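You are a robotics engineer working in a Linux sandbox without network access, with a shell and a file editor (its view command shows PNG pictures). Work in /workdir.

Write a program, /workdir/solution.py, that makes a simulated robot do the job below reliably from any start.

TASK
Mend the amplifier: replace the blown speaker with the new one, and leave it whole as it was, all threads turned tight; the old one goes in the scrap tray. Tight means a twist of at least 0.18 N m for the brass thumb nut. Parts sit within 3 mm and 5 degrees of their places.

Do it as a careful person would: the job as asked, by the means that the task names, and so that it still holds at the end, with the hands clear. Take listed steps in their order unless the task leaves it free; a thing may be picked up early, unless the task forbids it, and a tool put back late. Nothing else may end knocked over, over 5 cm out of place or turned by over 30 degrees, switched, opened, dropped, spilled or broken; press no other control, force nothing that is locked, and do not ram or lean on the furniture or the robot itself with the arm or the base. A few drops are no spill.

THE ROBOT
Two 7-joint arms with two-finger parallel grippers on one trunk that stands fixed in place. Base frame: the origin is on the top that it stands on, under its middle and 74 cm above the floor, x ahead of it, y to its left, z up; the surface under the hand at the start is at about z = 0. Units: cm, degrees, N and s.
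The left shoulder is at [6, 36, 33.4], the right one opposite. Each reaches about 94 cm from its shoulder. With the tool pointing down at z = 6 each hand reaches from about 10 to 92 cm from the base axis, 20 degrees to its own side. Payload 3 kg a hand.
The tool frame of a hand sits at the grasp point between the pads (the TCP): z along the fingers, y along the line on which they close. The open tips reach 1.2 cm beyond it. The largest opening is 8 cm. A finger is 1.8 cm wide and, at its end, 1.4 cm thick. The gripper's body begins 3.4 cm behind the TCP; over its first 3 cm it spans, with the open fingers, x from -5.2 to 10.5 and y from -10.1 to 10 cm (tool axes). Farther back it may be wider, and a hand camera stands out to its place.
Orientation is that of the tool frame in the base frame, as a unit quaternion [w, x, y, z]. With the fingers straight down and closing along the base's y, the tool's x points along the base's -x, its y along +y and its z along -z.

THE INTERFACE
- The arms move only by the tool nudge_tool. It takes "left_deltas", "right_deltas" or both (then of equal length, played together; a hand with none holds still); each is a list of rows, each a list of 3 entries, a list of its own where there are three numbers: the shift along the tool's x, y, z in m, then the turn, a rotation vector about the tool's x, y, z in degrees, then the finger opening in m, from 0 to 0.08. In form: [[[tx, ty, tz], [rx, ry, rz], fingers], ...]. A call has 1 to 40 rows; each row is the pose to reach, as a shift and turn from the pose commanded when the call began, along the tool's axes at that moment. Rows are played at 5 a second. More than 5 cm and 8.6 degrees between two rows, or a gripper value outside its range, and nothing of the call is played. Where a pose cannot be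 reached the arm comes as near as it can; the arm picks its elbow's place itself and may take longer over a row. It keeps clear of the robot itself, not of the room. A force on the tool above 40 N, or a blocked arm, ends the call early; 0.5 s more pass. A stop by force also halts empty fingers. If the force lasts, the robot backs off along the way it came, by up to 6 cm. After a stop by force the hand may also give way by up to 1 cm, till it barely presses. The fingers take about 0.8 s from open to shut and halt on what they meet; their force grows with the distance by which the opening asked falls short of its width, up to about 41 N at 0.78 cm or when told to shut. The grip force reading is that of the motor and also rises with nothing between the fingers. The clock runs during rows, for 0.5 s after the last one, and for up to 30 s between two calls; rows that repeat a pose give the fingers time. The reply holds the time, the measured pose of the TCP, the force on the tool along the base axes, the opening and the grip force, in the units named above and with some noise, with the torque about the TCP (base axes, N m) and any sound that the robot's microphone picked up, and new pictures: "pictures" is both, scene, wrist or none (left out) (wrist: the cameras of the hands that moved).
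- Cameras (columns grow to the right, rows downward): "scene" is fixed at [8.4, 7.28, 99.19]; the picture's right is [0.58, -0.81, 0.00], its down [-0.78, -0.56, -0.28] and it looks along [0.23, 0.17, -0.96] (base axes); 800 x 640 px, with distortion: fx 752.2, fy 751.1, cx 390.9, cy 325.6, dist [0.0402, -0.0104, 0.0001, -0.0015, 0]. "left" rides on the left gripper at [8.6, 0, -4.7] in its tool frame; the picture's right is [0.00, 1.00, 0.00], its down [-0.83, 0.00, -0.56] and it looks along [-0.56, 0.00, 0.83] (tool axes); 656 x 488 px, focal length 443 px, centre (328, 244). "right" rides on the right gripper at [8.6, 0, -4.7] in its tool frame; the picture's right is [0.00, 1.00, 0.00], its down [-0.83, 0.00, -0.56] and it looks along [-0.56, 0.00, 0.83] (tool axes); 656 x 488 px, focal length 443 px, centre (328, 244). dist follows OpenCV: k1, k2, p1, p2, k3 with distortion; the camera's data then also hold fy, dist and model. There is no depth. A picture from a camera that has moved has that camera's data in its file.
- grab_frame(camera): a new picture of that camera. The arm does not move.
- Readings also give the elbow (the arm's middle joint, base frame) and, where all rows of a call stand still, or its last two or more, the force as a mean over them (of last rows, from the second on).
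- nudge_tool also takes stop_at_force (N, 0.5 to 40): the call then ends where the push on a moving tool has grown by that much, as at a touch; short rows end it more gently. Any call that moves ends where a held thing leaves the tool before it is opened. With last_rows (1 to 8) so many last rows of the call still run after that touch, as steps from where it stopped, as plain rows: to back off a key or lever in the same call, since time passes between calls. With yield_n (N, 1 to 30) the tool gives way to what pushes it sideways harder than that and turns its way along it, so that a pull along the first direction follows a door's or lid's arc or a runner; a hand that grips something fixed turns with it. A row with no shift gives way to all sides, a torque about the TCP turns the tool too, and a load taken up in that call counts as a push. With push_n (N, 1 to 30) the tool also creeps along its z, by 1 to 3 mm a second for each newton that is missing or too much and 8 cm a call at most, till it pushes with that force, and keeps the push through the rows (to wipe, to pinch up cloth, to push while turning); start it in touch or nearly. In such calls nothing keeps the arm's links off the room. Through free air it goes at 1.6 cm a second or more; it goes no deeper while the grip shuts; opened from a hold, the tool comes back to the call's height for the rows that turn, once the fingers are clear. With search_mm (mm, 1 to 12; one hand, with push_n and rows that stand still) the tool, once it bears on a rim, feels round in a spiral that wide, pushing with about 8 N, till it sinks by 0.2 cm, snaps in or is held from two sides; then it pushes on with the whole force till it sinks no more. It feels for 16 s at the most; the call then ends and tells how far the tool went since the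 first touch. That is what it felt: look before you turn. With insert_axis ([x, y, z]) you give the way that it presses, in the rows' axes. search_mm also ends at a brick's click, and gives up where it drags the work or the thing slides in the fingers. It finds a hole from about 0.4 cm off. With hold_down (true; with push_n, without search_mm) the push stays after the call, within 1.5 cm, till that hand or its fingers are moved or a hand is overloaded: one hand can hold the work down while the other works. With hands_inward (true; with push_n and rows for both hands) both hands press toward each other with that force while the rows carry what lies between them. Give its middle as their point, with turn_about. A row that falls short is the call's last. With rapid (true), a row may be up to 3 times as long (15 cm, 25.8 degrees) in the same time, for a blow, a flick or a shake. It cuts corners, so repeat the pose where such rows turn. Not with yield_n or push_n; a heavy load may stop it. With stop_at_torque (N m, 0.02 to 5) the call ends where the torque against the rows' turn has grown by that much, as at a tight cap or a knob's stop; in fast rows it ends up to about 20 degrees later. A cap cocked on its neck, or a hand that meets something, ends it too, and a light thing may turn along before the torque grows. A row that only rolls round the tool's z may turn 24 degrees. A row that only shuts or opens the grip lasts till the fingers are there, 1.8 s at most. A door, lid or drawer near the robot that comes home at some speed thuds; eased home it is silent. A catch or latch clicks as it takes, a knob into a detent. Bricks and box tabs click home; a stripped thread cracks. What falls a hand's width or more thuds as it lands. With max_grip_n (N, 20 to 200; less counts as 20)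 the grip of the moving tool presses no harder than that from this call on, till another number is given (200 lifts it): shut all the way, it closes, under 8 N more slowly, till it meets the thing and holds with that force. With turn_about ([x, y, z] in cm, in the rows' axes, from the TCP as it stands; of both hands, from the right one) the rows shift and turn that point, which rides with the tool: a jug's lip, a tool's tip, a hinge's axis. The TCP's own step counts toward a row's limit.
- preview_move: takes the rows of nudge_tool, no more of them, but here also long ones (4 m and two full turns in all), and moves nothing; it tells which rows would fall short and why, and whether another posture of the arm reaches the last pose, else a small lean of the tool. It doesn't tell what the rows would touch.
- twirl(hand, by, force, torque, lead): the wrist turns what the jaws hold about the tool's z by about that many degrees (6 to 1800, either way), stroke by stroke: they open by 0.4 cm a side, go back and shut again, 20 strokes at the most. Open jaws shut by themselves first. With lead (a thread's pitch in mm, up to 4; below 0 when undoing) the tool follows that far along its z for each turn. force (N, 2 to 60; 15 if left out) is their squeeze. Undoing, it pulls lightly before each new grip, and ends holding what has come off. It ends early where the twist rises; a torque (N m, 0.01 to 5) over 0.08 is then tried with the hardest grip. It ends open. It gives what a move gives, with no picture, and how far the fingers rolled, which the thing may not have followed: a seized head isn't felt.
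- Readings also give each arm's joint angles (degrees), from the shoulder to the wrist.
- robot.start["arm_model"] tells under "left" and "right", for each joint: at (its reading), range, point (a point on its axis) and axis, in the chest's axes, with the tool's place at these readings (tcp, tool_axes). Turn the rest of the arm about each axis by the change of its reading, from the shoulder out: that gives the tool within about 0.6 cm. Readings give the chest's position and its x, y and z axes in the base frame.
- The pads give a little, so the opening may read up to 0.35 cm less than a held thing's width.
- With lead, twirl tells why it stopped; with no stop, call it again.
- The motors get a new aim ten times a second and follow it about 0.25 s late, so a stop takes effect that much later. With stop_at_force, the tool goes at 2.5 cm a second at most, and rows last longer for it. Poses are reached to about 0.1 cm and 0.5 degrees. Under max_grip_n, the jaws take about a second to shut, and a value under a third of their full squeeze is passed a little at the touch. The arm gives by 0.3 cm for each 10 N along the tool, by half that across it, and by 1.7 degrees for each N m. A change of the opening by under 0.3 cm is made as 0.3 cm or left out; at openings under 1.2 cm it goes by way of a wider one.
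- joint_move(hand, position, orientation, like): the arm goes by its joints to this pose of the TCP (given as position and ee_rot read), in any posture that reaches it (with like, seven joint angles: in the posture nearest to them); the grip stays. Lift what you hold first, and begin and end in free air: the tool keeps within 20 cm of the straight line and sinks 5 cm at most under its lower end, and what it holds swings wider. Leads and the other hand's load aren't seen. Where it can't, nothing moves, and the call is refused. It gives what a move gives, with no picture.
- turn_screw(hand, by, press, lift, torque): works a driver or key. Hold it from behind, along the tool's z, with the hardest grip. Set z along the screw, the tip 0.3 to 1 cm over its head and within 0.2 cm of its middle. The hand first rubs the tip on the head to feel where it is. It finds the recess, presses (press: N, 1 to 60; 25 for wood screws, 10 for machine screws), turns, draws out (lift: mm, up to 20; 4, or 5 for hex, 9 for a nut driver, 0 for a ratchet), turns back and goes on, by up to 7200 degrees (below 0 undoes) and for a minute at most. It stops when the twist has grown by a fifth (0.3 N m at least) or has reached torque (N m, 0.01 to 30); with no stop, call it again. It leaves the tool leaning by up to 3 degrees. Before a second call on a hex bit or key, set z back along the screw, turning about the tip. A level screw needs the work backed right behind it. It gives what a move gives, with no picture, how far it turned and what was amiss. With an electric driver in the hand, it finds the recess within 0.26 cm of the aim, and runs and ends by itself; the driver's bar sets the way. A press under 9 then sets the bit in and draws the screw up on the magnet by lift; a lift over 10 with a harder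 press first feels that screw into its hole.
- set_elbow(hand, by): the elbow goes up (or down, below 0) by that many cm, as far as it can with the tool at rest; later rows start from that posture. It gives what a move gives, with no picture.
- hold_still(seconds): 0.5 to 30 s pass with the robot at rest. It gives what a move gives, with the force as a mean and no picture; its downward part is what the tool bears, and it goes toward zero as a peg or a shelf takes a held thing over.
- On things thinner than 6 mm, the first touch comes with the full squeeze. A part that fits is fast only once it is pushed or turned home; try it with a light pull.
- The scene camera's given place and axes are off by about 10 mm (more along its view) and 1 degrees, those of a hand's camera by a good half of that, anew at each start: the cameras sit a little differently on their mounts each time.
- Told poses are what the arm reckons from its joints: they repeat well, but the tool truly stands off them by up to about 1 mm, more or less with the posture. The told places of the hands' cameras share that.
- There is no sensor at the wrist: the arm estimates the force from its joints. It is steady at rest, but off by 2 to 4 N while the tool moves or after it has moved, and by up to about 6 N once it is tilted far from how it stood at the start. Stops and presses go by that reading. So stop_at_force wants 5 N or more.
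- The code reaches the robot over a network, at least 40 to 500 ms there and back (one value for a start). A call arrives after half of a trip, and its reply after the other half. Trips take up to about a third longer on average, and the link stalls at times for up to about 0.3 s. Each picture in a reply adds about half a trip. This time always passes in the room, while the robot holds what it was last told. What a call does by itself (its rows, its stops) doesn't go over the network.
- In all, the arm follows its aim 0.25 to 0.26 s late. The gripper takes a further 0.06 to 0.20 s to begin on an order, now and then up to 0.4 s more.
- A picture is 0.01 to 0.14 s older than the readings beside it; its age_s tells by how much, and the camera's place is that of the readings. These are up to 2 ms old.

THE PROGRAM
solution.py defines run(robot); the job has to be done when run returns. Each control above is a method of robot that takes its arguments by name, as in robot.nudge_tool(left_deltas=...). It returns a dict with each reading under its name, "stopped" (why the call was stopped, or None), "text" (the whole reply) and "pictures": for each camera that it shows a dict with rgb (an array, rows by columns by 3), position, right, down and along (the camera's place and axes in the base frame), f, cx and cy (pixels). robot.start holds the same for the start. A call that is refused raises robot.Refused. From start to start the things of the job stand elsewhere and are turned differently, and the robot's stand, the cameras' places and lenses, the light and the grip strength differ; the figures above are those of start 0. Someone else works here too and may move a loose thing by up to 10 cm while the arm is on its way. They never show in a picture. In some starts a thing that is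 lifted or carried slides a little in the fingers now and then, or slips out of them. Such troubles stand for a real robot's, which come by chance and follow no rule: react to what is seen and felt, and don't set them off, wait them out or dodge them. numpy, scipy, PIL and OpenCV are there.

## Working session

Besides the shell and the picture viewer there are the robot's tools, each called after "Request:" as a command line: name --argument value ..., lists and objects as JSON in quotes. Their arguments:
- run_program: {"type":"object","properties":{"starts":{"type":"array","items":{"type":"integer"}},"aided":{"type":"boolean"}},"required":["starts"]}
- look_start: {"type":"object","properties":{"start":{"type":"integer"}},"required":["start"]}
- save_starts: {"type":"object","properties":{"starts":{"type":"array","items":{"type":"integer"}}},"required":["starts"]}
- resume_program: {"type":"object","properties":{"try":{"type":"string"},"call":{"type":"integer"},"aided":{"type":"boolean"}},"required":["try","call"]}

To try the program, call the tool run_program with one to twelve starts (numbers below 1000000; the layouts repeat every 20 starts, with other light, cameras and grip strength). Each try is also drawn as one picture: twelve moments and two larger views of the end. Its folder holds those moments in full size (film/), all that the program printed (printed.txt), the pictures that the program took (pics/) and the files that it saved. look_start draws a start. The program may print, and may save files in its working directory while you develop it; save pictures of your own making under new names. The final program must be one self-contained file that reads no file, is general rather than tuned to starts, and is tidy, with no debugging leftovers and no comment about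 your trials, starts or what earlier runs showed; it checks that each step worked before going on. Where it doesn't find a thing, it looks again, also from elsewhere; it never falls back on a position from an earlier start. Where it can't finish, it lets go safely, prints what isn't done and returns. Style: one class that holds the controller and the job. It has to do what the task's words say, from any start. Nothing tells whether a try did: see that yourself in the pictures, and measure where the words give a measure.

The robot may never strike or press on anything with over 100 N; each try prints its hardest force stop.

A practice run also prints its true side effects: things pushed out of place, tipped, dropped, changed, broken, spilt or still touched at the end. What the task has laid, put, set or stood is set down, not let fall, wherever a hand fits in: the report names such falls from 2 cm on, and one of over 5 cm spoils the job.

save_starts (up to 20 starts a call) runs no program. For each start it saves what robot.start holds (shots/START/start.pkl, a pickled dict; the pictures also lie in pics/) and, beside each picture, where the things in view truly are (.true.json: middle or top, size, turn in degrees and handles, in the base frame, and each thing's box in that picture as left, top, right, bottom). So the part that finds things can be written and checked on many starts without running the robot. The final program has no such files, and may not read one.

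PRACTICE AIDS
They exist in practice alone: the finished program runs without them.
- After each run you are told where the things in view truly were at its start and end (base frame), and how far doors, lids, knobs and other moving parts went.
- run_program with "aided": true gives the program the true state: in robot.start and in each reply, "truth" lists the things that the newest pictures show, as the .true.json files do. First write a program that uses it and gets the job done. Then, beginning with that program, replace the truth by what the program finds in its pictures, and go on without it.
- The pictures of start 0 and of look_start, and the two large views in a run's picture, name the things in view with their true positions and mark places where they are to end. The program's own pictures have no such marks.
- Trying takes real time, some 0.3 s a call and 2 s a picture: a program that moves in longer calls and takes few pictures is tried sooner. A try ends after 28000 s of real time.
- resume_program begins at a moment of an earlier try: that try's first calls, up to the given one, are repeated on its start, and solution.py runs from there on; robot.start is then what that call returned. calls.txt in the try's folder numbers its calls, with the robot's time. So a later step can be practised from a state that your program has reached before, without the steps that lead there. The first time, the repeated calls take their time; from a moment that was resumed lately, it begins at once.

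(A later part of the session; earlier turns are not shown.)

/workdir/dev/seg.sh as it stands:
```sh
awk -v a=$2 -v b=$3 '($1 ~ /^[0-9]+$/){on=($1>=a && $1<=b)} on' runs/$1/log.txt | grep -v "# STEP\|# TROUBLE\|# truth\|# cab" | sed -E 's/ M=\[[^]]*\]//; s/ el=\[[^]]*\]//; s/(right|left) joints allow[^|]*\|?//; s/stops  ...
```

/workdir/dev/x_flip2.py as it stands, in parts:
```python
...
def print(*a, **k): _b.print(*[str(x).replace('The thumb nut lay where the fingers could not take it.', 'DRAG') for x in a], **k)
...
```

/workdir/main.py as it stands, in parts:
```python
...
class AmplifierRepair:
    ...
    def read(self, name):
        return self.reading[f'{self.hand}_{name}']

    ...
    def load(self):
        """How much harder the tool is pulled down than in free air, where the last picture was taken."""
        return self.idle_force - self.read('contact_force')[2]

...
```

```bash
cd /workdir; sh dev/seg.sh 045_start102 236 300 200; grep -n "# mount\|# cab" runs/045_start102/log.txt | head -30
```

```text
236 n=1 {'pictures': 'wrist'} p=[30.07, 18.92, 12.66] F=[0.4, 1.2, -0.7] gap=2.13 g=41.0 j=[-66, -39, 129, 114, 41, 48, -49] 
   # grip clamp bar [ 0.11 -0.01  1.34][-0.2 -0.1 89.8] ['0.79/43', '0.85/46', '0.80/44', '0.86/43']
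237 n=3 {'saf': 10} p=[30.05, 19.01, 11.58] F=[0.8, -0.2, -1.2] gap=2.13 g=40.8 j=[-66, -40, 130, 114, 42, 47, -50] 
238 n=3 {} p=[30.0, 18.87, 10.73] F=[-0.3, 1.0, -0.4] gap=2.13 g=40.4 j=[-67, -41, 131, 114, 43, 46, -50] 
239 n=13 {'saf': 11} p=[30.03, 19.01, 8.48] F=[-0.5, -1.4, 4.2] gap=2.13 g=41.2 j=[-68, -43, 133, 113, 45, 44, -52] 
240 n=1 {} p=[30.03, 19.01, 8.48] F=[0.7, -0.1, -0.6] gap=3.33 g=0.0 j=[-68, -43, 133, 113, 45, 44, -52] 
241 n=5 {} p=[30.01, 18.98, 14.3] F=[1.1, 0.6, -0.7] gap=3.33 g=0.0 j=[-64, -38, 127, 114, 40, 49, -49] 
242 n=1 {'pictures': 'wrist'} p=[30.01, 18.99, 14.26] F=[1.1, 0.5, -0.7] gap=3.33 g=0.1 j=[-64, -38, 127, 114, 40, 49, -49] 
   # spot clamp bar True [30.03 19.07  7.07][ 0.3 -0.1 -0.5] ['0.80/97']
   # misfit clamp bar [0.15 0.07 0.25 0.32]
   # misfit thumb nut [35.19  7.19  0.    0.15]
243 n=10 {} p=[24.02, -8.96, 12.09] F=[-0.1, 1.0, -1.5] gap=3.64 g=0.1 j=[2, -18, 65, 167, 40, 26, -71] 
244 n=10 {'saf': 12} p=[24.12, -8.88, 8.4] F=[1.1, -0.5, -0.3] gap=3.64 g=0.1 j=[-26, -3, 87, 168, 15, 12, -54] 
245 n=1 {'pictures': 'wrist'} p=[24.11, -8.89, 8.39] F=[1.0, -0.6, -0.3] gap=3.64 g=0.1 j=[-26, -3, 87, 168, 15, 12, -54] 
   # spot thumb nut True [24.01 -9.01  0.91][   0.    -0.1 -130.3] ['1.00/64']
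246 n=16 {'saf': 8} p=[23.98, -9.05, 2.35] F=[-0.6, 0.5, -1.7] gap=3.64 g=0.0 j=[-68, -24, 142, 158, 77, 15, -100] 
247 n=1 {} p=[23.99, -9.05, 2.35] F=[-0.8, 0.6, -1.7] gap=2.37 g=33.5 j=[-68, -24, 142, 158, 77, 15, -100] 
248 n=8 {'saf': 14} p=[23.95, -9.04, 5.17] F=[0.9, 0.7, -2.3] gap=2.37 g=34.1 j=[-59, -16, 131, 162, 61, 14, -87] 
249 n=3 {} p=[23.94, -9.03, 11.53] F=[1.1, 1.0, -0.1] gap=2.37 g=33.5 j=[-3, -19, 72, 167, 44, 26, -73] 
250 n=11 {} p=[29.99, 14.6, 11.64] F=[0.0, 0.1, -1.8] gap=2.37 g=33.8 j=[-74, -28, 139, 124, 30, 38, -140] 
251 n=4 {} p=[30.09, 22.95, 12.65] F=[0.2, -1.2, -1.2] gap=2.37 g=33.7 j=[-92, -32, 159, 107, 17, 43, -126] right hand out of reach, approached as far as the arm can: row 4 (row 4: the arm would meet 
252 n=1 {'pictures': 'wrist'} p=[30.09, 22.93, 12.66] F=[0.3, -1.1, -1.1] gap=2.37 g=33.5 j=[-92, -32, 159, 107, 17, 43, -126] 
   # grip thumb nut [-0.12 -0.02  1.39][   0.2   -0.  -130.1] ['0.98/47', '0.98/47', '0.98/47', '0.98/47']
253 n=4 {} p=[30.0, 14.71, 11.51] F=[-0.3, 0.8, -2.1] gap=2.37 g=33.7 j=[-82, -26, 148, 124, 24, 36, -162] 
254 n=9 {} p=[23.92, -9.0, 11.48] F=[0.9, 0.2, 0.3] gap=2.37 g=33.9 j=[-81, 12, 129, 169, -28, 21, -134] 
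255 n=15 {'saf': 12} p=[24.05, -8.98, 5.73] F=[0.7, 0.0, 0.4] gap=2.37 g=34.3 j=[-77, -10, 144, 166, 40, 9, -181] 
256 n=1 {'pictures': 'wrist'} p=[24.05, -8.98, 5.74] F=[0.7, -0.1, 0.6] gap=2.37 g=33.8 j=[-76, -10, 144, 166, 40, 9, -181] 
   # grip thumb nut [-0.12 -0.02  1.39][  -0.     0.2 -130.1] ['1.00/47', '1.00/47', '1.00/47', '1.00/47']
257 n=7 {'saf': 7} p=[24.04, -8.96, 3.22] F=[1.0, 0.1, -0.8] gap=2.37 g=34.8 j=[-81, -18, 153, 160, 64, 8, -201] 
258 n=8 {'saf': 7} p=[24.03, -8.97, 2.33] F=[0.4, 0.9, -1.7] gap=2.37 g=33.9 j=[-78, -21, 151, 158, 72, 10, -207]  stopped in row 7 :  changed by as much as was asked; 
259 n=1 {} p=[24.03, -8.97, 2.32] F=[0.5, 1.0, -1.5] gap=3.56 g=0.0 j=[-78, -21, 152, 158, 73, 10, -207] 
260 n=5 {} p=[24.0, -9.07, 8.28] F=[-0.1, 1.2, -1.1] gap=3.56 g=0.2 j=[-28, -3, 89, 169, 18, 11, -166] 
261 n=1 {'pictures': 'wrist'} p=[24.04, -9.06, 8.29] F=[-0.2, 1.3, -1.1] gap=3.56 g=0.1 j=[-28, -3, 89, 169, 18, 11, -166] 
   # spot thumb nut True [23.91 -9.06  0.9 ][  0.2  -0.2 -20.3] ['1.00/64']
   # misfit thumb nut [35.33  7.15  0.    0.11]
262 n=2 {} p=[24.04, -8.98, 12.21] F=[1.7, 0.2, 1.0] gap=3.56 g=0.2 j=[3, -18, 64, 168, 40, 26, -180] 
263 n=14 {} p=[23.91, -9.09, 12.11] F=[0.9, 0.4, -1.8] gap=3.56 g=0.1 j=[-10, -34, 81, 165, 62, 39, -85] 
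264 n=10 {'saf': 12} p=[23.87, -9.07, 8.34] F=[0.3, -0.1, -0.3] gap=3.56 g=0.0 j=[-25, -27, 98, 163, 66, 29, -89] 
265 n=1 {'pictures': 'wrist'} p=[23.88, -9.06, 8.35] F=[0.3, -0.1, -0.3] gap=3.56 g=0.1 j=[-25, -27, 98, 163, 66, 29, -89] 
   # spot thumb nut True [23.93 -9.07  0.88][ -0.1   0.  -20.3] ['1.00/64']
266 n=15 {'saf': 8} p=[23.97, -9.02, 2.36] F=[0.8, 0.9, -0.4] gap=3.56 g=0.0 j=[-47, -35, 124, 157, 87, 28, -104] 
267 n=1 {} p=[23.96, -9.02, 2.37] F=[0.9, 0.8, -0.2] gap=2.5 g=40.8 j=[-47, -35, 124, 157, 87, 29, -103] 
268 n=7 {'saf': 14} p=[23.92, -9.07, 5.18] F=[-0.3, 1.1, -2.4] gap=2.5 g=41.0 j=[-39, -29, 115, 160, 77, 27, -97] 
269 n=3 {} p=[23.9, -9.05, 11.57] F=[0.3, 1.7, -0.4] gap=2.5 g=41.0 j=[-10, -30, 82, 165, 60, 35, -84] 
270 n=11 {} p=[29.78, 14.74, 11.55] F=[0.9, 0.7, -2.3] gap=2.5 g=41.0 j=[-65, -34, 130, 123, 40, 41, -146] 
271 n=4 {} p=[29.84, 23.01, 12.54] F=[0.8, 0.7, -2.2] gap=2.5 g=41.1 j=[-94, -32, 161, 108, 14, 43, -125] right hand out of reach, approached as far as the arm can: row 4 (row 4: the arm would meet th
272 n=1 {'pictures': 'wrist'} p=[29.83, 22.99, 12.52] F=[1.0, 0.7, -2.2] gap=2.5 g=40.8 j=[-94, -32, 161, 108, 14, 43, -125] 
   # grip thumb nut [-0.   -0.01  1.45][ -0.3   0.  119.7] ['0.96/48', '0.96/48', '0.96/48', '0.96/48']
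273 n=4 {} p=[29.83, 22.99, 12.52] F=[1.0, 0.7, -2.2] gap=2.5 g=41.3 j=[-94, -32, 161, 108, 14, 43, -125] right hand out of reach, approached as far as the arm can: row 1 (row 1: the arm would meet th
274 n=12 {} p=[29.85, 23.29, 12.32] F=[1.4, 0.7, -1.2] gap=2.5 g=41.2 j=[-96, -32, 162, 107, 13, 43, -124] right hand out of reach, approached as far as the arm can: row 3 (row 3: the arm would meet t
275 n=24 {} p=[29.86, 23.37, 12.24] F=[1.5, 1.7, -1.3] gap=2.5 g=41.2 j=[-96, -33, 162, 107, 14, 43, -124] right hand out of reach, approached as far as the arm can: row 4 (row 4: the arm would meet t
276 n=4 {'saf': 12} p=[29.86, 23.37, 12.24] F=[1.6, 1.7, -1.3] gap=2.5 g=41.1 j=[-96, -33, 162, 107, 14, 43, -124] right hand out of reach, approached as far as the arm can: row 1 (row 1: the arm woul
277 n=1 {} p=[29.86, 23.37, 12.24] F=[1.5, 1.6, -1.3] gap=2.5 g=41.2 j=[-96, -33, 162, 107, 14, 43, -124] right hand out of reach, approached as far as the arm can: row 1 (row 1: the arm would meet th
278 n=1 {'pictures': 'wrist'} p=[29.86, 23.37, 12.24] F=[1.6, 1.6, -1.3] gap=2.5 g=40.8 j=[-96, -33, 162, 107, 14, 43, -124] 
   # grip thumb nut [-0.01 -0.01  1.45][ -0.3   0.  119.7] ['0.96/48', '0.96/48', '0.96/48', '0.96/48']
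279 n=3 {} p=[29.86, 23.37, 12.24] F=[1.6, 1.6, -1.3] gap=2.5 g=41.1 j=[-96, -33, 162, 107, 14, 43, -124] right hand out of reach, approached as far as the arm can: row 1 (row 1: the arm would meet th
280 n=10 {} p=[29.86, 23.37, 12.24] F=[1.5, 1.7, -1.4] gap=2.5 g=41.1 j=[-96, -33, 162, 107, 14, 43, -124] right hand out of reach, approached as far as the arm can: row 2 (row 2: the arm would meet t
281 n=23 {} p=[29.86, 23.37, 12.24] F=[1.6, 1.6, -1.3] gap=2.5 g=40.7 j=[-96, -33, 162, 107, 14, 43, -124] right hand out of reach, approached as far as the arm can: row 3 (row 3: the arm would meet t
282 n=4 {'saf': 12} p=[29.86, 23.37, 12.24] F=[1.6, 1.7, -1.3] gap=2.5 g=40.7 j=[-96, -33, 162, 107, 14, 43, -124] right hand out of reach, approached as far as the arm can: row 1 (row 1: the arm woul
283 n=1 {} p=[29.86, 23.37, 12.24] F=[1.6, 1.7, -1.3] gap=2.5 g=40.5 j=[-96, -33, 162, 107, 14, 43, -124] right hand out of reach, approached as far as the arm can: row 1 (row 1: the arm would meet th
284 n=1 {'pictures': 'wrist'} p=[29.86, 23.37, 12.24] F=[1.6, 1.7, -1.3] gap=2.5 g=40.9 j=[-96, -33, 162, 107, 14, 43, -124] 
   # grip thumb nut [-0.01 -0.01  1.45][ -0.3   0.  119.7] ['0.96/48', '0.96/48', '0.96/48', '0.94/48']
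285 n=3 {} p=[29.86, 23.37, 12.24] F=[1.7, 1.7, -1.4] gap=2.5 g=41.0 j=[-96, -33, 162, 107, 14, 43, -124] right hand out of reach, approached as far as the arm can: row 1 (row 1: the arm would meet th
286 n=10 {} p=[29.86, 23.37, 12.24] F=[1.6, 1.7, -1.4] gap=2.5 g=40.8 j=[-96, -33, 162, 107, 14, 43, -124] right hand out of reach, approached as far as the arm can: row 2 (row 2: the arm would meet t
287 n=23 {} p=[29.86, 23.37, 12.24] F=[1.6, 1.6, -1.3] gap=2.5 g=40.8 j=[-96, -33, 162, 107, 14, 43, -124] right hand out of reach, approached as far as the arm can: row 3 (row 3: the arm would meet t
288 n=4 {'saf': 12} p=[29.86, 23.37, 12.24] F=[1.7, 1.7, -1.4] gap=2.5 g=40.4 j=[-96, -33, 162, 107, 14, 43, -124] right hand out of reach, approached as far as the arm can: row 1 (row 1: the arm woul
289 n=1 {} p=[29.86, 23.37, 12.24] F=[1.7, 1.7, -1.3] gap=2.5 g=40.9 j=[-96, -33, 162, 107, 14, 43, -124] right hand out of reach, approached as far as the arm can: row 1 (row 1: the arm would meet th
290 n=1 {'pictures': 'wrist'} p=[29.86, 23.37, 12.24] F=[1.6, 1.7, -1.3] gap=2.5 g=40.7 j=[-96, -33, 162, 107, 14, 43, -124] 
   # grip thumb nut [-0.01 -0.01  1.45][ -0.3   0.  119.7] ['0.96/48', '0.96/48', '0.96/48', '0.96/48']
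291 n=3 {} p=[29.86, 23.37, 12.24] F=[1.6, 1.7, -1.3] gap=2.5 g=41.2 j=[-96, -33, 162, 107, 14, 43, -124] right hand out of reach, approached as far as the arm can: row 1 (row 1: the arm would meet th
292 n=10 {} p=[29.86, 23.37, 12.24] F=[1.6, 1.7, -1.3] gap=2.5 g=41.1 j=[-96, -33, 162, 107, 14, 43, -124] right hand out of reach, approached as far as the arm can: row 2 (row 2: the arm would meet t
293 n=22 {} p=[29.86, 23.37, 12.24] F=[1.7, 1.6, -1.3] gap=2.5 g=41.2 j=[-96, -33, 162, 107, 14, 43, -124] right hand out of reach, approached as far as the arm can: row 3 (row 3: the arm would meet t
294 n=4 {'saf': 12} p=[29.86, 23.37, 12.24] F=[1.7, 1.7, -1.3] gap=2.5 g=40.8 j=[-96, -33, 162, 107, 14, 43, -124] right hand out of reach, approached as far as the arm can: row 1 (row 1: the arm woul
295 n=1 {} p=[29.86, 23.37, 12.24] F=[1.7, 1.7, -1.3] gap=2.5 g=41.6 j=[-96, -33, 162, 107, 14, 43, -124] right hand out of reach, approached as far as the arm can: row 1 (row 1: the arm would meet th
296 n=1 {'pictures': 'wrist'} p=[29.86, 23.37, 12.24] F=[1.6, 1.6, -1.3] gap=2.5 g=41.2 j=[-96, -33, 162, 107, 14, 43, -124] 
   # grip thumb nut [-0.01 -0.01  1.45][ -0.3   0.  119.7] ['0.96/48', '0.96/48', '0.96/48', '0.96/48']
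297 n=3 {} p=[29.86, 23.37, 12.24] F=[1.7, 1.7, -1.3] gap=2.5 g=41.0 j=[-96, -33, 162, 107, 14, 43, -124] right hand out of reach, approached as far as the arm can: row 1 (row 1: the arm would meet th
298 n=10 {} p=[29.86, 23.37, 12.24] F=[1.7, 1.7, -1.4] gap=2.5 g=40.9 j=[-96, -33, 162, 107, 14, 43, -124] right hand out of reach, approached as far as the arm can: row 2 (row 2: the arm would meet t
299 n=23 {} p=[29.86, 23.37, 12.24] F=[1.7, 1.7, -1.3] gap=2.5 g=41.0 j=[-96, -33, 162, 107, 14, 43, -124] right hand out of reach, approached as far as the arm can: row 3 (row 3: the arm would meet t
300 n=4 {'saf': 12} p=[29.86, 23.37, 12.24] F=[1.6, 1.7, -1.3] gap=2.5 g=40.8 j=[-96, -33, 162, 107, 14, 43, -124] right hand out of reach, approached as far as the arm can: row 1 (row 1: the arm woul
14:   # mount [ 0.    0.24 -0.77 -0.26  0.02  0.01] [30.58 19.02  0.81][ 0.   0.  -0.4] [0.1]
19:   # mount [ 0.    0.2  -0.87 -0.06  0.49 -0.  ] [30.13 18.98  0.82][ 0.   0.  -0.3] [0.09, 0.29]
24:   # mount [ 0.04  0.11 -0.87 -0.06  0.49 -0.01] [30.06 18.92  0.82][ 0.   0.  -0.3] [0.13, 0.28, 0.28]
29:   # mount [ 0.05  0.1  -0.9  -0.09  0.47 -0.  ] [30.06 18.92  0.85][ 0.   0.  -0.3] [0.12, 0.29, 0.28, 0.12]
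34:   # mount [ 0.08  0.11 -0.89 -0.08  0.45  0.09] [30.06 18.94  0.84][ 0.   0.  -0.3] [0.15, 0.31, 0.3, 0.14, 0.19]
39:   # mount [ 0.09  0.12 -0.9  -0.05  0.43  0.05] [30.06 18.93  0.86][ 0.   0.  -0.3] [0.18, 0.31, 0.29, 0.14, 0.2, 0.16]
44:   # mount [ 0.1   0.12 -0.9  -0.05  0.42  0.04] [30.06 18.93  0.85][ 0.   0.  -0.3] [0.19, 0.3, 0.29, 0.14, 0.18, 0.16, 0.25]
56:   # cab True [30.08 18.9   0.88][-0.1  0.1 -0.2] ['1.00/136']
122:   # cab True [30.04 18.88  0.9 ][ 0.   0.  -0.3] ['1.00/94']
241:   # mount [ 0.    0.   -0.67  0.    0.    0.  ] [29.57 18.33  0.83][ 0.  0. -0.] [0.4]
246:   # mount [-0.01  0.01 -0.69 -0.25  0.15 -0.01] [29.81 18.3   0.82][0. 0. 0.] [0.4, 0.12]
251:   # mount [ 0.65 -0.17 -0.69 -0.28  0.19 -0.03] [30.07 18.95  0.84][0. 0. 0.] [0.42, 0.16, 0.18]
256:   # mount [ 0.59 -0.16 -0.89 -0.32  0.21  0.04] [30.08 18.9   1.02][ 0.  0. -0.] [0.42, 0.2, 0.18, 0.36]
261:   # mount [ 0.65 -0.18 -0.86 -0.3   0.13  0.24] [30.06 18.93  0.99][ 0.   0.  -0.2] [0.41, 0.12, 0.28, 0.36, 0.24]
266:   # mount [ 0.65 -0.18 -0.86 -0.3   0.15  0.23] [30.06 18.93  1.  ][ 0.   0.  -0.2] [0.41, 0.12, 0.3, 0.36, 0.23, 0.25]
271:   # mount [ 0.64 -0.18 -0.86 -0.31  0.16  0.2 ] [30.05 18.93  0.99][ 0.   0.  -0.2] [0.42, 0.12, 0.27, 0.36, 0.28, 0.24, 0.17]
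312:   # cab True [30.   18.91  0.96][ 0.1 -0.1 -0.2] ['0.94/108']
320:   # cab True [30.02 18.95  0.93][ 0.  -0.1 -0.2] ['0.99/88']
343:   # cab True [30.06 18.85  0.95][ 0.1 -0.2 -0.3] ['0.88/76']
351:   # cab True [30.07 18.92  0.94][-0.  -0.1 -0.3] ['0.99/93']
370:   # cab True [29.86 18.96  0.85][-0.1 -0.  -0.2] ['0.80/62']
402:   # cab True [29.86 18.95  0.84][-0.1 -0.  -0.2] ['0.82/61']
411:   # cab True [29.84 18.95  0.84][-0.1  0.  -0.2] ['0.77/59']
420:   # cab True [29.83 18.95  0.84][-0.1  0.  -0.2] ['0.77/59']
429:   # cab True [29.83 18.95  0.84][-0.1  0.  -0.2] ['0.77/59']
438:   # cab True [29.84 18.95  0.84][-0.1  0.  -0.2] ['0.77/59']
447:   # cab True [29.84 18.95  0.84][-0.1  0.  -0.2] ['0.77/59']
456:   # cab True [29.83 18.95  0.84][-0.1  0.  -0.2] ['0.77/59']
465:   # cab True [29.84 18.95  0.84][-0.1  0.  -0.2] ['0.77/59']
474:   # cab True [29.84 18.95  0.84][-0.1  0.  -0.2] ['0.77/59']
```

```bash
cd /workdir; grep -E "^[0-9]+ t=[0-9.]+ r " runs/045_start102/log.txt | awk '$1<252' | sed -E 's/ t=[0-9.]+ r//; s/ F=.* j=/ j=/; s/\{[^}]*\}//' | cut -c1-150 | awk 'NR%2==1' | head -120; grep -m1 "would meet" runs/045_start102/log.txt | cut -c150-700
```

```text
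3 nudge n=3  p=[52.42, 7.25, 37.95] j=[38, 14, 5, 93, -1, 73, 44] el=[18, -26, 62] right joints allow a turn about the tool's z of: [70.0, -260.0]
5 nudge n=1  p=[27.51, 4.52, 40.17] j=[40, -6, 10, 115, 26, 94, 46] el=[9, -32, 66] right joints allow a turn about the tool's z of: [70.0, -250.0]
8 nudge n=1  p=[29.3, 12.95, 43.23] j=[47, 9, 20, 91, -2, 98, 2] el=[13, -25, 64] right joints allow a turn about the tool's z of: [110.0, -210.0]
10 nudge n=1  p=[34.55, 22.95, 25.3] j=[57, 57, 16, 42, -11, 117, 4] el=[21, -9, 44] right joints allow a turn about the tool's z of: [120.0, -220.0]
12 nudge n=1  p=[36.46, 17.74, 25.44] j=[42, 24, 11, 98, 28, 73, 56] el=[20, -21, 59] right joints allow a turn about the tool's z of: [60.0, -310.0]
14 nudge n=1  p=[31.44, 17.63, 28.77] j=[48, 22, 19, 95, -6, 82, 4] el=[17, -20, 60] right joints allow a turn about the tool's z of: [120.0, -240.0]
16 nudge n=1  p=[37.47, 16.41, 26.01] j=[32, 17, 29, 110, -9, 56, -90] el=[17, -24, 62] right joints allow a turn about the tool's z of: [210.0, -150.
18 nudge n=1  p=[37.44, 27.95, 32.57] j=[37, 36, 38, 75, -22, 76, -164] el=[22, -18, 55] right joints allow a turn about the tool's z of: [300.0, -50.
20 nudge n=1  p=[32.4, 19.47, 25.96] j=[22, 13, 43, 123, -19, 31, -162] el=[16, -26, 63] right joints allow a turn about the tool's z of: [290.0, -70.
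22 nudge n=1  p=[36.5, 18.81, 42.15] j=[41, 28, 15, 69, 22, 104, 58] el=[21, -20, 58] right joints allow a turn about the tool's z of: [60.0, -300.0]
24 nudge n=15  p=[30.14, 12.17, 14.38] j=[51, 16, 12, 130, -6, 35, -41] el=[15, -22, 62] right joints allow a turn about the tool's z of: [170.0, -200
26 nudge n=13  p=[30.09, 12.11, 9.49] j=[54, 22, 9, 130, -7, 29, -40] el=[16, -20, 60] right joints allow a turn about the tool's z of: [200.0, -200.0
28 nudge n=1  p=[30.13, 12.09, 9.48] j=[79, 22, -14, 130, 11, 29, 77] el=[12, -17, 60] right joints allow a turn about the tool's z of: [70.0, -330.0]
30 nudge n=2  p=[30.02, 12.07, 9.59] j=[27, 26, 35, 129, -28, 33, -166] el=[22, -23, 59] right joints allow a turn about the tool's z of: [340.0, -60.
32 nudge n=13  p=[30.16, 12.09, 9.6] j=[75, 22, -11, 130, 9, 30, 65] el=[12, -18, 60] right joints allow a turn about the tool's z of: [80.0, -320.0]
34 nudge n=14  p=[30.02, 12.14, 9.72] j=[24, 27, 38, 128, -30, 33, -178] el=[22, -23, 59] right joints allow a turn about the tool's z of: [350.0, -50
36 nudge n=1  p=[30.02, 12.14, 9.72] j=[24, 27, 38, 128, -31, 33, -178] el=[22, -23, 59] right joints allow a turn about the tool's z of: [350.0, -50.
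38 nudge n=1  p=[30.05, 12.1, 9.64] j=[74, 22, -10, 130, 7, 29, 64] el=[13, -18, 60] right joints allow a turn about the tool's z of: [80.0, -320.0]
40 nudge n=2  p=[30.01, 12.11, 9.72] j=[24, 27, 37, 128, -30, 34, -180] el=[22, -23, 59] right joints allow a turn about the tool's z of: [350.0, -50.
42 nudge n=14  p=[30.08, 12.07, 9.72] j=[74, 21, -10, 130, 8, 29, 64] el=[13, -18, 60] right joints allow a turn about the tool's z of: [80.0, -320.0]
44 nudge n=14  p=[30.01, 12.06, 9.79] j=[23, 27, 38, 128, -30, 34, -180] el=[23, -23, 58] right joints allow a turn about the tool's z of: [350.0, -50
46 nudge n=1  p=[30.01, 12.07, 9.79] j=[23, 27, 38, 128, -30, 34, -180] el=[23, -23, 58] right joints allow a turn about the tool's z of: [350.0, -50.
48 nudge n=1  p=[30.07, 12.12, 9.79] j=[73, 21, -10, 130, 7, 30, 64] el=[13, -18, 60] right joints allow a turn about the tool's z of: [80.0, -320.0]
50 nudge n=2  p=[30.0, 12.07, 9.89] j=[23, 27, 39, 128, -31, 34, -180] el=[23, -23, 59] right joints allow a turn about the tool's z of: [350.0, -50.0
52 nudge n=14  p=[30.08, 12.12, 9.89] j=[73, 21, -9, 130, 7, 30, 64] el=[13, -18, 60] right joints allow a turn about the tool's z of: [80.0, -320.0]
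54 nudge n=14  p=[30.01, 12.09, 9.99] j=[22, 27, 39, 128, -32, 34, -180] el=[23, -23, 59] right joints allow a turn about the tool's z of: [350.0, -50
56 nudge n=1  p=[30.01, 12.09, 9.99] j=[22, 27, 39, 128, -31, 34, -180] el=[23, -24, 59] right joints allow a turn about the tool's z of: [350.0, -50.
58 nudge n=1  p=[30.1, 12.11, 9.91] j=[72, 21, -8, 130, 6, 30, 64] el=[13, -18, 60] right joints allow a turn about the tool's z of: [90.0, -320.0]
60 nudge n=2  p=[30.01, 12.05, 9.98] j=[23, 27, 39, 128, -31, 34, -181] el=[23, -24, 59] right joints allow a turn about the tool's z of: [360.0, -50.
62 nudge n=14  p=[30.08, 12.13, 10.04] j=[73, 21, -9, 130, 7, 30, 65] el=[13, -18, 60] right joints allow a turn about the tool's z of: [80.0, -320.0]
64 nudge n=14  p=[30.01, 12.08, 10.13] j=[22, 27, 39, 128, -31, 34, -180] el=[22, -24, 59] right joints allow a turn about the tool's z of: [350.0, -5
66 nudge n=1  p=[30.02, 12.08, 10.13] j=[22, 27, 39, 128, -31, 34, -180] el=[22, -24, 59] right joints allow a turn about the tool's z of: [350.0, -50
68 nudge n=1  p=[30.06, 12.09, 10.1] j=[72, 21, -8, 130, 6, 30, 65] el=[13, -18, 60] right joints allow a turn about the tool's z of: [80.0, -320.0]
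70 nudge n=2  p=[30.05, 12.1, 10.46] j=[22, 26, 40, 128, -31, 34, -180] el=[22, -24, 59] right joints allow a turn about the tool's z of: [350.0, -50.
72 nudge n=11  p=[26.06, -5.05, 11.64] j=[18, -3, 41, 162, 6, 21, -127] el=[8, -29, 65] right joints allow a turn about the tool's z of: [290.0, -80.0
74 nudge n=1  p=[25.88, -5.05, 5.87] j=[23, 12, 27, 159, -28, 12, -103] el=[17, -27, 63] right joints allow a turn about the tool's z of: [290.0, -130
76 nudge n=9  p=[25.96, -5.04, 2.39] j=[34, 20, 14, 156, -41, 7, -92] el=[20, -24, 60] right joints allow a turn about the tool's z of: [290.0, -140.0
78 nudge n=4  p=[25.93, -5.06, 8.37] j=[15, 6, 39, 161, -14, 15, -113] el=[14, -28, 64] right joints allow a turn about the tool's z of: [240.0, -130.
80 nudge n=2  p=[25.94, -5.07, 12.15] j=[15, -5, 45, 162, 10, 22, -130] el=[7, -30, 65] right joints allow a turn about the tool's z of: [280.0, -80.0
82 nudge n=1  p=[30.21, 25.69, 14.39] j=[44, 36, 28, 100, -22, 49, -31] el=[21, -16, 55] right joints allow a turn about the tool's z of: [170.0, -190
84 nudge n=7  p=[30.08, 25.67, 9.6] j=[65, 37, 4, 101, -4, 42, 77] el=[16, -12, 54] right joints allow a turn about the tool's z of: [50.0, -320.0]
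86 nudge n=14  p=[30.03, 25.71, 9.51] j=[27, 52, 50, 98, -49, 54, -168] el=[28, -18, 48] right joints allow a turn about the tool's z of: [320.0, -50.
88 nudge n=1  p=[30.02, 25.71, 9.51] j=[27, 52, 50, 98, -49, 54, -167] el=[28, -18, 49] right joints allow a turn about the tool's z of: [320.0, -50.0
90 nudge n=1  p=[30.07, 25.7, 9.53] j=[63, 38, 7, 101, -6, 42, 66] el=[17, -13, 53] right joints allow a turn about the tool's z of: [70.0, -300.0]
92 nudge n=2  p=[30.05, 25.7, 9.64] j=[26, 54, 52, 98, -50, 55, -179] el=[29, -18, 48] right joints allow a turn about the tool's z of: [340.0, -30.0]
94 nudge n=14  p=[30.07, 25.67, 9.6] j=[63, 38, 6, 100, -5, 42, 65] el=[17, -13, 53] right joints allow a turn about the tool's z of: [70.0, -300.0]
96 nudge n=14  p=[30.02, 25.73, 9.7] j=[25, 53, 52, 98, -50, 55, -181] el=[29, -18, 48] right joints allow a turn about the tool's z of: [340.0, -30.0
98 nudge n=1  p=[30.02, 25.72, 9.7] j=[26, 53, 51, 98, -50, 55, -180] el=[29, -18, 48] right joints allow a turn about the tool's z of: [340.0, -30.0]
100 nudge n=1  p=[30.06, 25.59, 9.64] j=[63, 37, 6, 101, -6, 42, 65] el=[17, -13, 54] right joints allow a turn about the tool's z of: [70.0, -300.0]
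102 nudge n=2  p=[30.03, 25.65, 9.78] j=[25, 53, 52, 98, -50, 55, -180] el=[29, -18, 48] right joints allow a turn about the tool's z of: [340.0, -30.
104 nudge n=14  p=[30.1, 25.63, 9.75] j=[63, 37, 6, 101, -5, 42, 66] el=[17, -13, 54] right joints allow a turn about the tool's z of: [70.0, -300.0]
106 nudge n=14  p=[30.02, 25.62, 9.94] j=[25, 53, 52, 98, -50, 55, -180] el=[29, -18, 48] right joints allow a turn about the tool's z of: [340.0, -30
108 nudge n=1  p=[30.02, 25.62, 9.94] j=[25, 53, 52, 98, -50, 55, -180] el=[29, -18, 48] right joints allow a turn about the tool's z of: [340.0, -30.
110 nudge n=1  p=[30.14, 25.67, 9.8] j=[62, 38, 7, 101, -7, 42, 66] el=[17, -13, 54] right joints allow a turn about the tool's z of: [70.0, -300.0]
112 nudge n=2  p=[30.03, 25.58, 9.91] j=[25, 53, 52, 98, -51, 55, -180] el=[29, -18, 48] right joints allow a turn about the tool's z of: [340.0, -30.
114 nudge n=14  p=[30.15, 25.68, 9.97] j=[62, 37, 7, 101, -6, 42, 66] el=[17, -13, 54] right joints allow a turn about the tool's z of: [70.0, -300.0]
116 nudge n=14  p=[30.01, 25.72, 9.9] j=[25, 53, 52, 98, -50, 55, -180] el=[29, -18, 48] right joints allow a turn about the tool's z of: [340.0, -30.
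118 nudge n=1  p=[30.01, 25.72, 9.9] j=[25, 53, 52, 98, -50, 55, -180] el=[29, -18, 48] right joints allow a turn about the tool's z of: [340.0, -30.0
120 nudge n=1  p=[30.09, 25.68, 9.92] j=[63, 37, 6, 101, -6, 42, 65] el=[17, -13, 54] right joints allow a turn about the tool's z of: [70.0, -300.0]
122 nudge n=2  p=[30.06, 25.65, 9.99] j=[25, 53, 52, 98, -50, 55, -180] el=[29, -18, 48] right joints allow a turn about the tool's z of: [340.0, -30.
124 nudge n=14  p=[30.06, 25.71, 10.05] j=[62, 37, 7, 101, -7, 42, 67] el=[17, -13, 54] right joints allow a turn about the tool's z of: [70.0, -300.0
126 nudge n=14  p=[30.1, 25.6, 10.13] j=[24, 54, 53, 98, -50, 56, -180] el=[29, -18, 48] right joints allow a turn about the tool's z of: [340.0, -30.
128 nudge n=3  p=[30.07, 25.65, 11.45] j=[24, 52, 54, 98, -49, 57, -180] el=[29, -19, 49] right joints allow a turn about the tool's z of: [330.0, -30
130 nudge n=9  p=[23.92, -9.1, 11.55] j=[-64, 20, 108, 167, -46, 26, -142] el=[17, -40, 64] right joints allow a turn about the tool's z of: [280.0, -
132 nudge n=1  p=[23.9, -9.0, 5.8] j=[-5, 12, 48, 164, -50, 11, -138] el=[19, -31, 63] right joints allow a turn about the tool's z of: [340.0, -90.0]
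134 nudge n=9  p=[23.99, -9.07, 2.33] j=[11, 21, 28, 159, -71, 10, -121] el=[23, -29, 60] right joints allow a turn about the tool's z of: [340.0, -90
136 nudge n=5  p=[23.95, -9.1, 8.32] j=[-41, 4, 91, 169, -19, 12, -161] el=[13, -31, 65] right joints allow a turn about the tool's z of: [290.0, -60.
138 nudge n=2  p=[23.92, -9.06, 12.18] j=[-70, 19, 115, 168, -40, 26, -146] el=[16, -40, 64] right joints allow a turn about the tool's z of: [280.0, 
140 nudge n=1  p=[29.94, 18.96, 14.4] j=[-59, -42, 121, 113, 46, 52, -53] el=[0, -12, 54] right joints allow a turn about the tool's z of: [70.0, -170
142 nudge n=1  p=[30.1, 19.03, 8.53] j=[-63, -48, 127, 112, 52, 48, -55] el=[0, -9, 51] right joints allow a turn about the tool's z of: [40.0, -170.0
144 nudge n=4  p=[30.18, 19.0, 11.35] j=[-59, -47, 121, 112, 52, 52, -30] el=[-1, -10, 52] right joints allow a turn about the tool's z of: [40.0, -20
146 nudge n=4  p=[19.96, -1.96, 11.47] j=[-13, -21, 90, 159, 46, 29, -54] el=[-3, -25, 63] right joints allow a turn about the tool's z of: [140.0, -1
148 nudge n=1  p=[19.99, -1.94, 5.74] j=[-43, -23, 124, 155, 61, 22, -66] el=[-2, -20, 61] right joints allow a turn about the tool's z of: [170.0, -1
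150 nudge n=9  p=[19.91, -1.79, 2.3] j=[-52, -30, 135, 151, 74, 21, -75] el=[-2, -16, 58] right joints allow a turn about the tool's z of: [190.0, -15
152 nudge n=5  p=[19.97, -1.81, 8.34] j=[-32, -19, 112, 158, 51, 23, -58] el=[-1, -22, 62] right joints allow a turn about the tool's z of: [150.0, -1
154 nudge n=2  p=[19.98, -1.81, 12.12] j=[-9, -20, 86, 159, 43, 29, -52] el=[-3, -26, 63] right joints allow a turn about the tool's z of: [160.0, -18
156 nudge n=1  p=[30.09, 18.97, 12.38] j=[-58, -48, 119, 113, 54, 54, 4] el=[-2, -10, 52] right joints allow a turn about the tool's z of: [40.0, -230
158 nudge n=1  p=[29.97, 18.86, 6.62] j=[-63, -50, 127, 112, 56, 48, 2] el=[0, -8, 50] right joints allow a turn about the tool's z of: [0.0, -230.0]
160 nudge n=3  p=[29.96, 18.81, 15.56] j=[-56, -43, 118, 113, 48, 55, 6] el=[-1, -12, 54] right joints allow a turn about the tool's z of: [60.0, -240
162 nudge n=1  p=[32.57, -5.86, 16.86] j=[-24, -27, 78, 153, 42, 42, -12] el=[-2, -23, 62] right joints allow a turn about the tool's z of: [140.0, -2
164 nudge n=16  p=[37.27, -3.36, 9.24] j=[-66, -28, 119, 143, 50, 33, -19] el=[5, -16, 59] right joints allow a turn about the tool's z of: [150.0, -2
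166 nudge n=7  p=[37.2, -3.37, 6.68] j=[-71, -32, 125, 141, 56, 32, -23] el=[6, -14, 58] right joints allow a turn about the tool's z of: [150.0, -210
168 nudge n=1  p=[37.18, -3.31, 5.81] j=[-72, -33, 127, 141, 57, 31, -24] el=[6, -14, 57] right joints allow a turn about the tool's z of: [150.0, -21
170 nudge n=1  p=[37.18, -3.4, 11.77] j=[-59, -26, 111, 144, 45, 35, -15] el=[4, -18, 61] right joints allow a turn about the tool's z of: [150.0, -22
172 nudge n=7  p=[39.91, -23.13, 37.86] j=[-28, -47, 39, 143, 28, 78, -5] el=[-8, -23, 60] right joints allow a turn about the tool's z of: [120.0, -2
227 nudge n=10  p=[19.93, -1.98, 8.17] j=[-39, -15, 116, 159, 42, 20, -52] el=[2, -23, 63] right joints allow a turn about the tool's z of: [180.0, -1
229 nudge n=15  p=[19.96, -1.89, 2.26] j=[-60, -27, 142, 152, 68, 18, -71] el=[0, -16, 59] right joints allow a turn about the tool's z of: [190.0, -1
231 nudge n=8  p=[19.98, -1.85, 5.07] j=[-52, -21, 132, 155, 57, 19, -63] el=[1, -19, 61] right joints allow a turn about the tool's z of: [190.0, -17
233 nudge n=4  p=[19.97, -1.86, 11.38] j=[-13, -17, 90, 159, 41, 27, -26] el=[-1, -26, 64] right joints allow a turn about the tool's z of: [160.0, -2
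235 nudge n=4  p=[30.09, 18.89, 12.71] j=[-66, -39, 129, 114, 41, 48, -49] el=[2, -12, 55] right joints allow a turn about the tool's z of: [30.0, -17
237 nudge n=3  p=[30.05, 19.01, 11.58] j=[-66, -40, 130, 114, 42, 47, -50] el=[2, -11, 54] right joints allow a turn about the tool's z of: [30.0, -17
239 nudge n=13  p=[30.03, 19.01, 8.48] j=[-68, -43, 133, 113, 45, 44, -52] el=[2, -10, 53] right joints allow a turn about the tool's z of: [80.0, -17
241 nudge n=5  p=[30.01, 18.98, 14.3] j=[-64, -38, 127, 114, 40, 49, -49] el=[2, -12, 56] right joints allow a turn about the tool's z of: [10.0, -170
243 nudge n=10  p=[24.02, -8.96, 12.09] j=[2, -18, 65, 167, 40, 26, -71] el=[-1, -29, 64] right joints allow a turn about the tool's z of: [210.0, -16
245 nudge n=1  p=[24.11, -8.89, 8.39] j=[-26, -3, 87, 168, 15, 12, -54] el=[8, -28, 65] right joints allow a turn about the tool's z of: [210.0, -160.
247 nudge n=1  p=[23.99, -9.05, 2.35] j=[-68, -24, 142, 158, 77, 15, -100] el=[4, -17, 60] right joints allow a turn about the tool's z of: [220.0, -1
249 nudge n=3  p=[23.94, -9.03, 11.53] j=[-3, -19, 72, 167, 44, 26, -73] el=[-1, -28, 64] right joints allow a turn about the tool's z of: [210.0, -15
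251 nudge n=4  p=[30.09, 22.95, 12.65] j=[-92, -32, 159, 107, 17, 43, -126] el=[10, -13, 56] right hand out of reach, approached as far as the arm can
[10, -13, 56] right hand out of reach, approached as far as the arm can: row 4 (row 4: the arm would meet the other arm; short by 2.8 cm and 0.0 degrees) | right joints allow a turn about the tool's z of: [0.0, -80.0]
```

```bash
cd /workdir; python - <<'E'
import glob,re
for d in sorted(glob.glob('runs/04[05]_*')+glob.glob('runs/03[6-9]_*')):
    try: L=open(d+'/log.txt').read().split('\n')
    except: continue
    mx=0;mz=99;meet=0;short=0;first=None
    for l in L:
        m=re.match(r'(\d+) t=\S+ r .* j=\[(.*?)\] el=\[(.*?)\]',l)
        if m:
            j=[int(x) for x in m[2].split(',')];e=[int(x) for x in m[3].split(',')]
            if abs(j[2])>100 and first is None: first=m[1]
            mx=max(mx,abs(j[2]));mz=min(mz,e[2]);meet+='would meet' in l; short+='out of reach' in l
    print(d[5:],mx,mz,meet,short,first)
E
python - <<'E'
import pickle
s=pickle.load(open('/workdir/shots/0/start.pkl','rb'))
print(s['arm_model']['right'])
E
```

```text
036_start2 129 44 0 0 210
036_start39 67 44 0 0 None
036_start4 70 43 0 0 None
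037_start21 147 45 0 0 87
037_start39 146 44 0 0 96
038_start39 147 58 0 0 5
039_start21 129 44 0 0 168
039_start39 153 44 0 0 96
045_start101 134 42 0 0 135
045_start102 164 44 1049 1049 130
045_start107 131 45 0 0 146
045_start44 135 44 0 0 128
045_start45 74 43 0 1 None
045_start46 134 46 0 0 135
{'at': [36.82, 3.82, 4.7, 115.31, -0.34, 60.86, 41.69], 'range': [[-164.0, 164.0], [-99.0, 99.0], [-164.0, 164.0], [6.0, 174.0], [-164.0, 164.0], [-33.0, 179.0], [-209.0, 119.0]], 'point': [[6.0, -36.0, 0.0], [6.0, -36.0, 0.0], [7.68, -34.74, 31.53], [13.85, -29.28, 30.99], [41.94, -4.34, 19.51], [41.94, -4.34, 19.51], [48.51, 1.51, 8.81]], 'axis': [[0.0, 0.0, 1.0], [-0.5993, 0.8006, 0.0], [0.0533, 0.0399, 0.9978], [-0.6627, 0.7489, 0.0055], [0.6525, 0.5809, -0.4866], [-0.6649, 0.747, 0.0002], [0.0001, 0.0004, -1.0]], 'slides': [False, False, False, False, False, False, False], 'tcp': [48.51, 1.52, -1.19], 'tool_axes': [[-1.0, 0.0004, -0.0001], [0.0004, 1.0, 0.0004], [0.0001, 0.0004, -1.0]]}
```

```bash
cd /workdir; grep -E "^[0-9]+ t=[0-9.]+ l " runs/045_start102/log.txt | sed -E 's/ t=[0-9.]+ l//; s/ F=.* j=/ j=/; s/\{[^}]*\}//; s/left joints allow[^|]*\|?//' | cut -c1-190; for r in 101 107 44 45 46; do grep -E "^[0-9]+ t=[0-9.]+ l " runs/045_start$r/log.txt | tail -1 | sed -E 's/ t=[0-9.]+ l//; s/ F=.* j=/ j=/; s/\{[^}]*\}//; s/left joints allow[^|]*\|?//' | cut -c1-190; done
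```

```text
1 nudge n=4  p=[37.58, 39.31, 38.01] j=[-11, -45, 4, 151, 3, 73, -9] el=[-10, 32, 62] 
2 nudge n=3  p=[40.05, 46.6, 37.99] j=[-14, -36, -3, 146, -2, 71, -16] el=[-6, 33, 64] 
6 nudge n=5  p=[39.94, 60.51, 37.98] j=[-20, -25, -14, 137, -6, 68, -30] el=[-1, 36, 65] 
173 nudge n=15  p=[35.74, 16.36, 44.43] j=[5, -15, 25, 115, 3, 113, -5] el=[5, 33, 66] 
174 nudge n=1  p=[35.75, 16.41, 44.44] j=[5, -15, 25, 115, 3, 113, -5] el=[5, 33, 66] 
175 nudge n=7  p=[35.18, 15.76, 25.49] j=[7, -6, 27, 135, 2, 85, -2] el=[9, 32, 66] 
176 nudge n=1  p=[35.18, 15.77, 25.46] j=[7, -6, 27, 135, 2, 85, -2] el=[9, 32, 66] 
177 nudge n=13  p=[31.42, 17.98, 26.02] j=[0, -39, 27, 161, 36, 66, 49] el=[-8, 32, 63] 
178 nudge n=1  p=[31.43, 17.96, 26.02] j=[0, -39, 27, 161, 35, 66, 48] el=[-8, 32, 63] 
179 nudge n=10  p=[30.85, 19.66, 28.87] j=[11, -34, 21, 154, 10, 76, -10] el=[-6, 35, 64] 
180 nudge n=1  p=[30.9, 19.69, 28.86] j=[11, -34, 21, 154, 10, 76, -10] el=[-6, 35, 64] 
181 nudge n=14  p=[35.38, 23.95, 26.08] j=[27, -37, -6, 164, -4, 53, -98] el=[-5, 43, 64] 
182 nudge n=1  p=[35.37, 23.96, 26.08] j=[27, -37, -5, 164, -4, 53, -98] el=[-5, 42, 64] 
183 nudge n=11  p=[41.32, 13.92, 32.72] j=[50, -23, -17, 143, -8, 60, -170] el=[4, 42, 66] 
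184 nudge n=1  p=[41.3, 13.92, 32.73] j=[50, -23, -17, 143, -8, 60, -170] el=[4, 42, 66] 
185 nudge n=4  p=[36.82, 16.31, 25.27] j=[49, -27, -17, 158, -10, 49, -168] el=[3, 43, 65] 
186 nudge n=1  p=[36.82, 16.3, 25.27] j=[49, -27, -17, 158, -10, 49, -168] el=[3, 43, 65] 
187 nudge n=31  p=[38.02, 49.88, 26.31] j=[-22, -9, 4, 138, -10, 84, -14] el=[9, 37, 66] 
188 nudge n=1  p=[38.02, 49.84, 26.31] j=[-22, -9, 4, 138, -10, 84, -14] el=[9, 37, 66] 
189 nudge n=8  p=[33.33, 49.92, 12.26] j=[-20, -7, 6, 164, -49, 45, -32] el=[10, 37, 66] 
190 nudge n=2  p=[33.41, 49.83, 11.79] j=[-20, -6, 6, 164, -49, 44, -31] el=[11, 37, 66] 
191 nudge n=1  p=[33.42, 49.83, 11.81] j=[-20, -6, 6, 164, -49, 44, -31] el=[11, 37, 66] 
192 nudge n=16  p=[33.35, 49.94, 5.71] j=[-22, 8, 4, 160, -62, 38, -18] el=[18, 40, 64] 
193 nudge n=1  p=[33.33, 49.93, 5.72] j=[-22, 8, 4, 160, -62, 38, -18] el=[18, 40, 64] 
194 nudge n=7  p=[33.34, 49.94, 8.51] j=[-21, 2, 5, 162, -56, 40, -24] el=[15, 39, 65] 
195 nudge n=3  p=[33.32, 49.92, 15.8] j=[-22, -15, 9, 165, -41, 49, -40] el=[6, 35, 66] 
196 nudge n=4  p=[39.18, 43.86, 15.9] j=[-16, -14, 13, 164, -53, 39, -49] el=[7, 34, 66] 
197 nudge n=18  p=[39.2, 44.09, 9.02] j=[-19, 2, 13, 160, -71, 36, -30] el=[16, 37, 65] 
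198 nudge n=1  p=[39.19, 44.09, 9.02] j=[-19, 2, 13, 160, -71, 36, -30] el=[16, 37, 65] 
199 nudge n=7  p=[39.19, 43.84, 6.53] j=[-18, 8, 13, 158, -77, 37, -23] el=[18, 38, 64] 
200 nudge n=8  p=[39.2, 43.9, 5.72] j=[-18, 10, 12, 157, -79, 37, -22] el=[19, 39, 63]  stopped in row 7 (left hand): the force on the tool changed by as much as was asked; the commanded pos
201 nudge n=4  p=[39.19, 43.83, 5.71] j=[-18, 10, 12, 157, -79, 37, -22] el=[19, 39, 63]  stopped in row 3 (left hand): the force on the tool changed by as much as was asked; the commanded p
202 nudge n=1  p=[39.19, 43.84, 5.71] j=[-18, 10, 12, 157, -79, 37, -22] el=[19, 39, 63] 
203 nudge n=5  p=[39.17, 43.82, 11.67] j=[-18, -4, 13, 162, -64, 37, -37] el=[12, 36, 66] 
204 nudge n=1  p=[39.17, 43.83, 11.65] j=[-18, -4, 13, 162, -64, 37, -37] el=[12, 36, 66] 
205 nudge n=9  p=[39.22, 43.81, 38.1] j=[-6, -41, 8, 152, -30, 71, -79] el=[-8, 33, 63] 
206 joint n=0  p=[39.22, 43.79, 38.1] j=[-68, -56, 42, 145, 34, 84, -33] el=[3, 13, 56] 
207 nudge n=9  p=[39.18, 43.76, 12.26] j=[-81, -26, 81, 163, 53, 34, -50] el=[12, 22, 62] 
208 nudge n=3  p=[39.2, 43.77, 11.45] j=[-84, -24, 84, 163, 53, 31, -50] el=[13, 23, 63] 
209 nudge n=1  p=[39.2, 43.76, 11.45] j=[-84, -24, 84, 163, 53, 31, -50] el=[13, 23, 63] 
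210 nudge n=16  p=[39.14, 43.85, 5.48] j=[-119, -23, 121, 159, 68, 21, -61] el=[20, 25, 61] 
211 nudge n=1  p=[39.12, 43.81, 5.47] j=[-118, -23, 121, 159, 68, 21, -61] el=[20, 25, 61] 
212 nudge n=7  p=[39.16, 43.77, 8.28] j=[-103, -19, 104, 162, 56, 23, -52] el=[17, 26, 63] 
213 nudge n=3  p=[39.13, 43.86, 15.56] j=[-72, -32, 69, 163, 49, 41, -48] el=[9, 20, 62] 
214 nudge n=9  p=[30.03, 18.87, 15.69] j=[-22, -57, 75, 169, 68, 61, 11] el=[-15, 19, 52] 
215 nudge n=1  p=[30.06, 18.92, 15.69] j=[-22, -57, 74, 169, 68, 61, 10] el=[-14, 19, 52] 
216 nudge n=17  p=[29.96, 18.9, 8.97] j=[-34, -50, 94, 167, 82, 50, 4] el=[-10, 16, 54] 
217 nudge n=4  p=[30.05, 18.88, 8.0] j=[-36, -49, 97, 166, 84, 48, 2] el=[-9, 15, 53] 
218 nudge n=8  p=[30.01, 18.98, 6.69] j=[-39, -49, 101, 165, 88, 48, 0] el=[-8, 14, 53]  stopped in row 8 (left hand): the force on the tool changed by as much as was asked; the commanded po
219 nudge n=1  p=[30.01, 18.98, 6.69] j=[-39, -49, 101, 165, 88, 48, 0] el=[-8, 14, 53] 
220 nudge n=5  p=[30.05, 19.02, 12.71] j=[-26, -52, 82, 169, 73, 54, 8] el=[-12, 18, 54] 
221 nudge n=1  p=[30.06, 19.0, 12.69] j=[-26, -52, 82, 169, 73, 54, 8] el=[-12, 18, 54] 
222 nudge n=9  p=[30.13, 19.09, 37.98] j=[-22, -68, 40, 151, 36, 92, 16] el=[-17, 21, 51] 
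223 nudge n=15  p=[40.11, 60.9, 37.83] j=[-45, -24, 8, 136, 3, 68, -39] el=[3, 31, 66] 
224 nudge n=1  p=[40.12, 60.86, 38.07] j=[-45, -24, 8, 136, 3, 68, -39] el=[3, 31, 66] 
225 joint n=0  p=[40.13, 60.83, 38.1] j=[-48, -24, 11, 136, 4, 68, -4] el=[3, 31, 65] 
229 joint n=0  p=[40.14, 60.93, 37.98] j=[-48, -24, 10, 136, 4, 68, -3] el=[3, 31, 66] 
231 joint n=0  p=[40.14, 60.91, 38.1] j=[-48, -24, 11, 136, 4, 68, -4] el=[3, 31, 65] 
223 joint n=0  p=[40.29, 60.85, 38.13] j=[-48, -24, 10, 136, 5, 68, -4] el=[3, 31, 66] 
225 joint n=0  p=[39.86, 60.95, 38.11] j=[-48, -25, 10, 136, 4, 68, -4] el=[3, 31, 65] 
229 joint n=0  p=[40.23, 60.92, 38.01] j=[-50, -24, 12, 136, 5, 68, -4] el=[4, 31, 65] 
```

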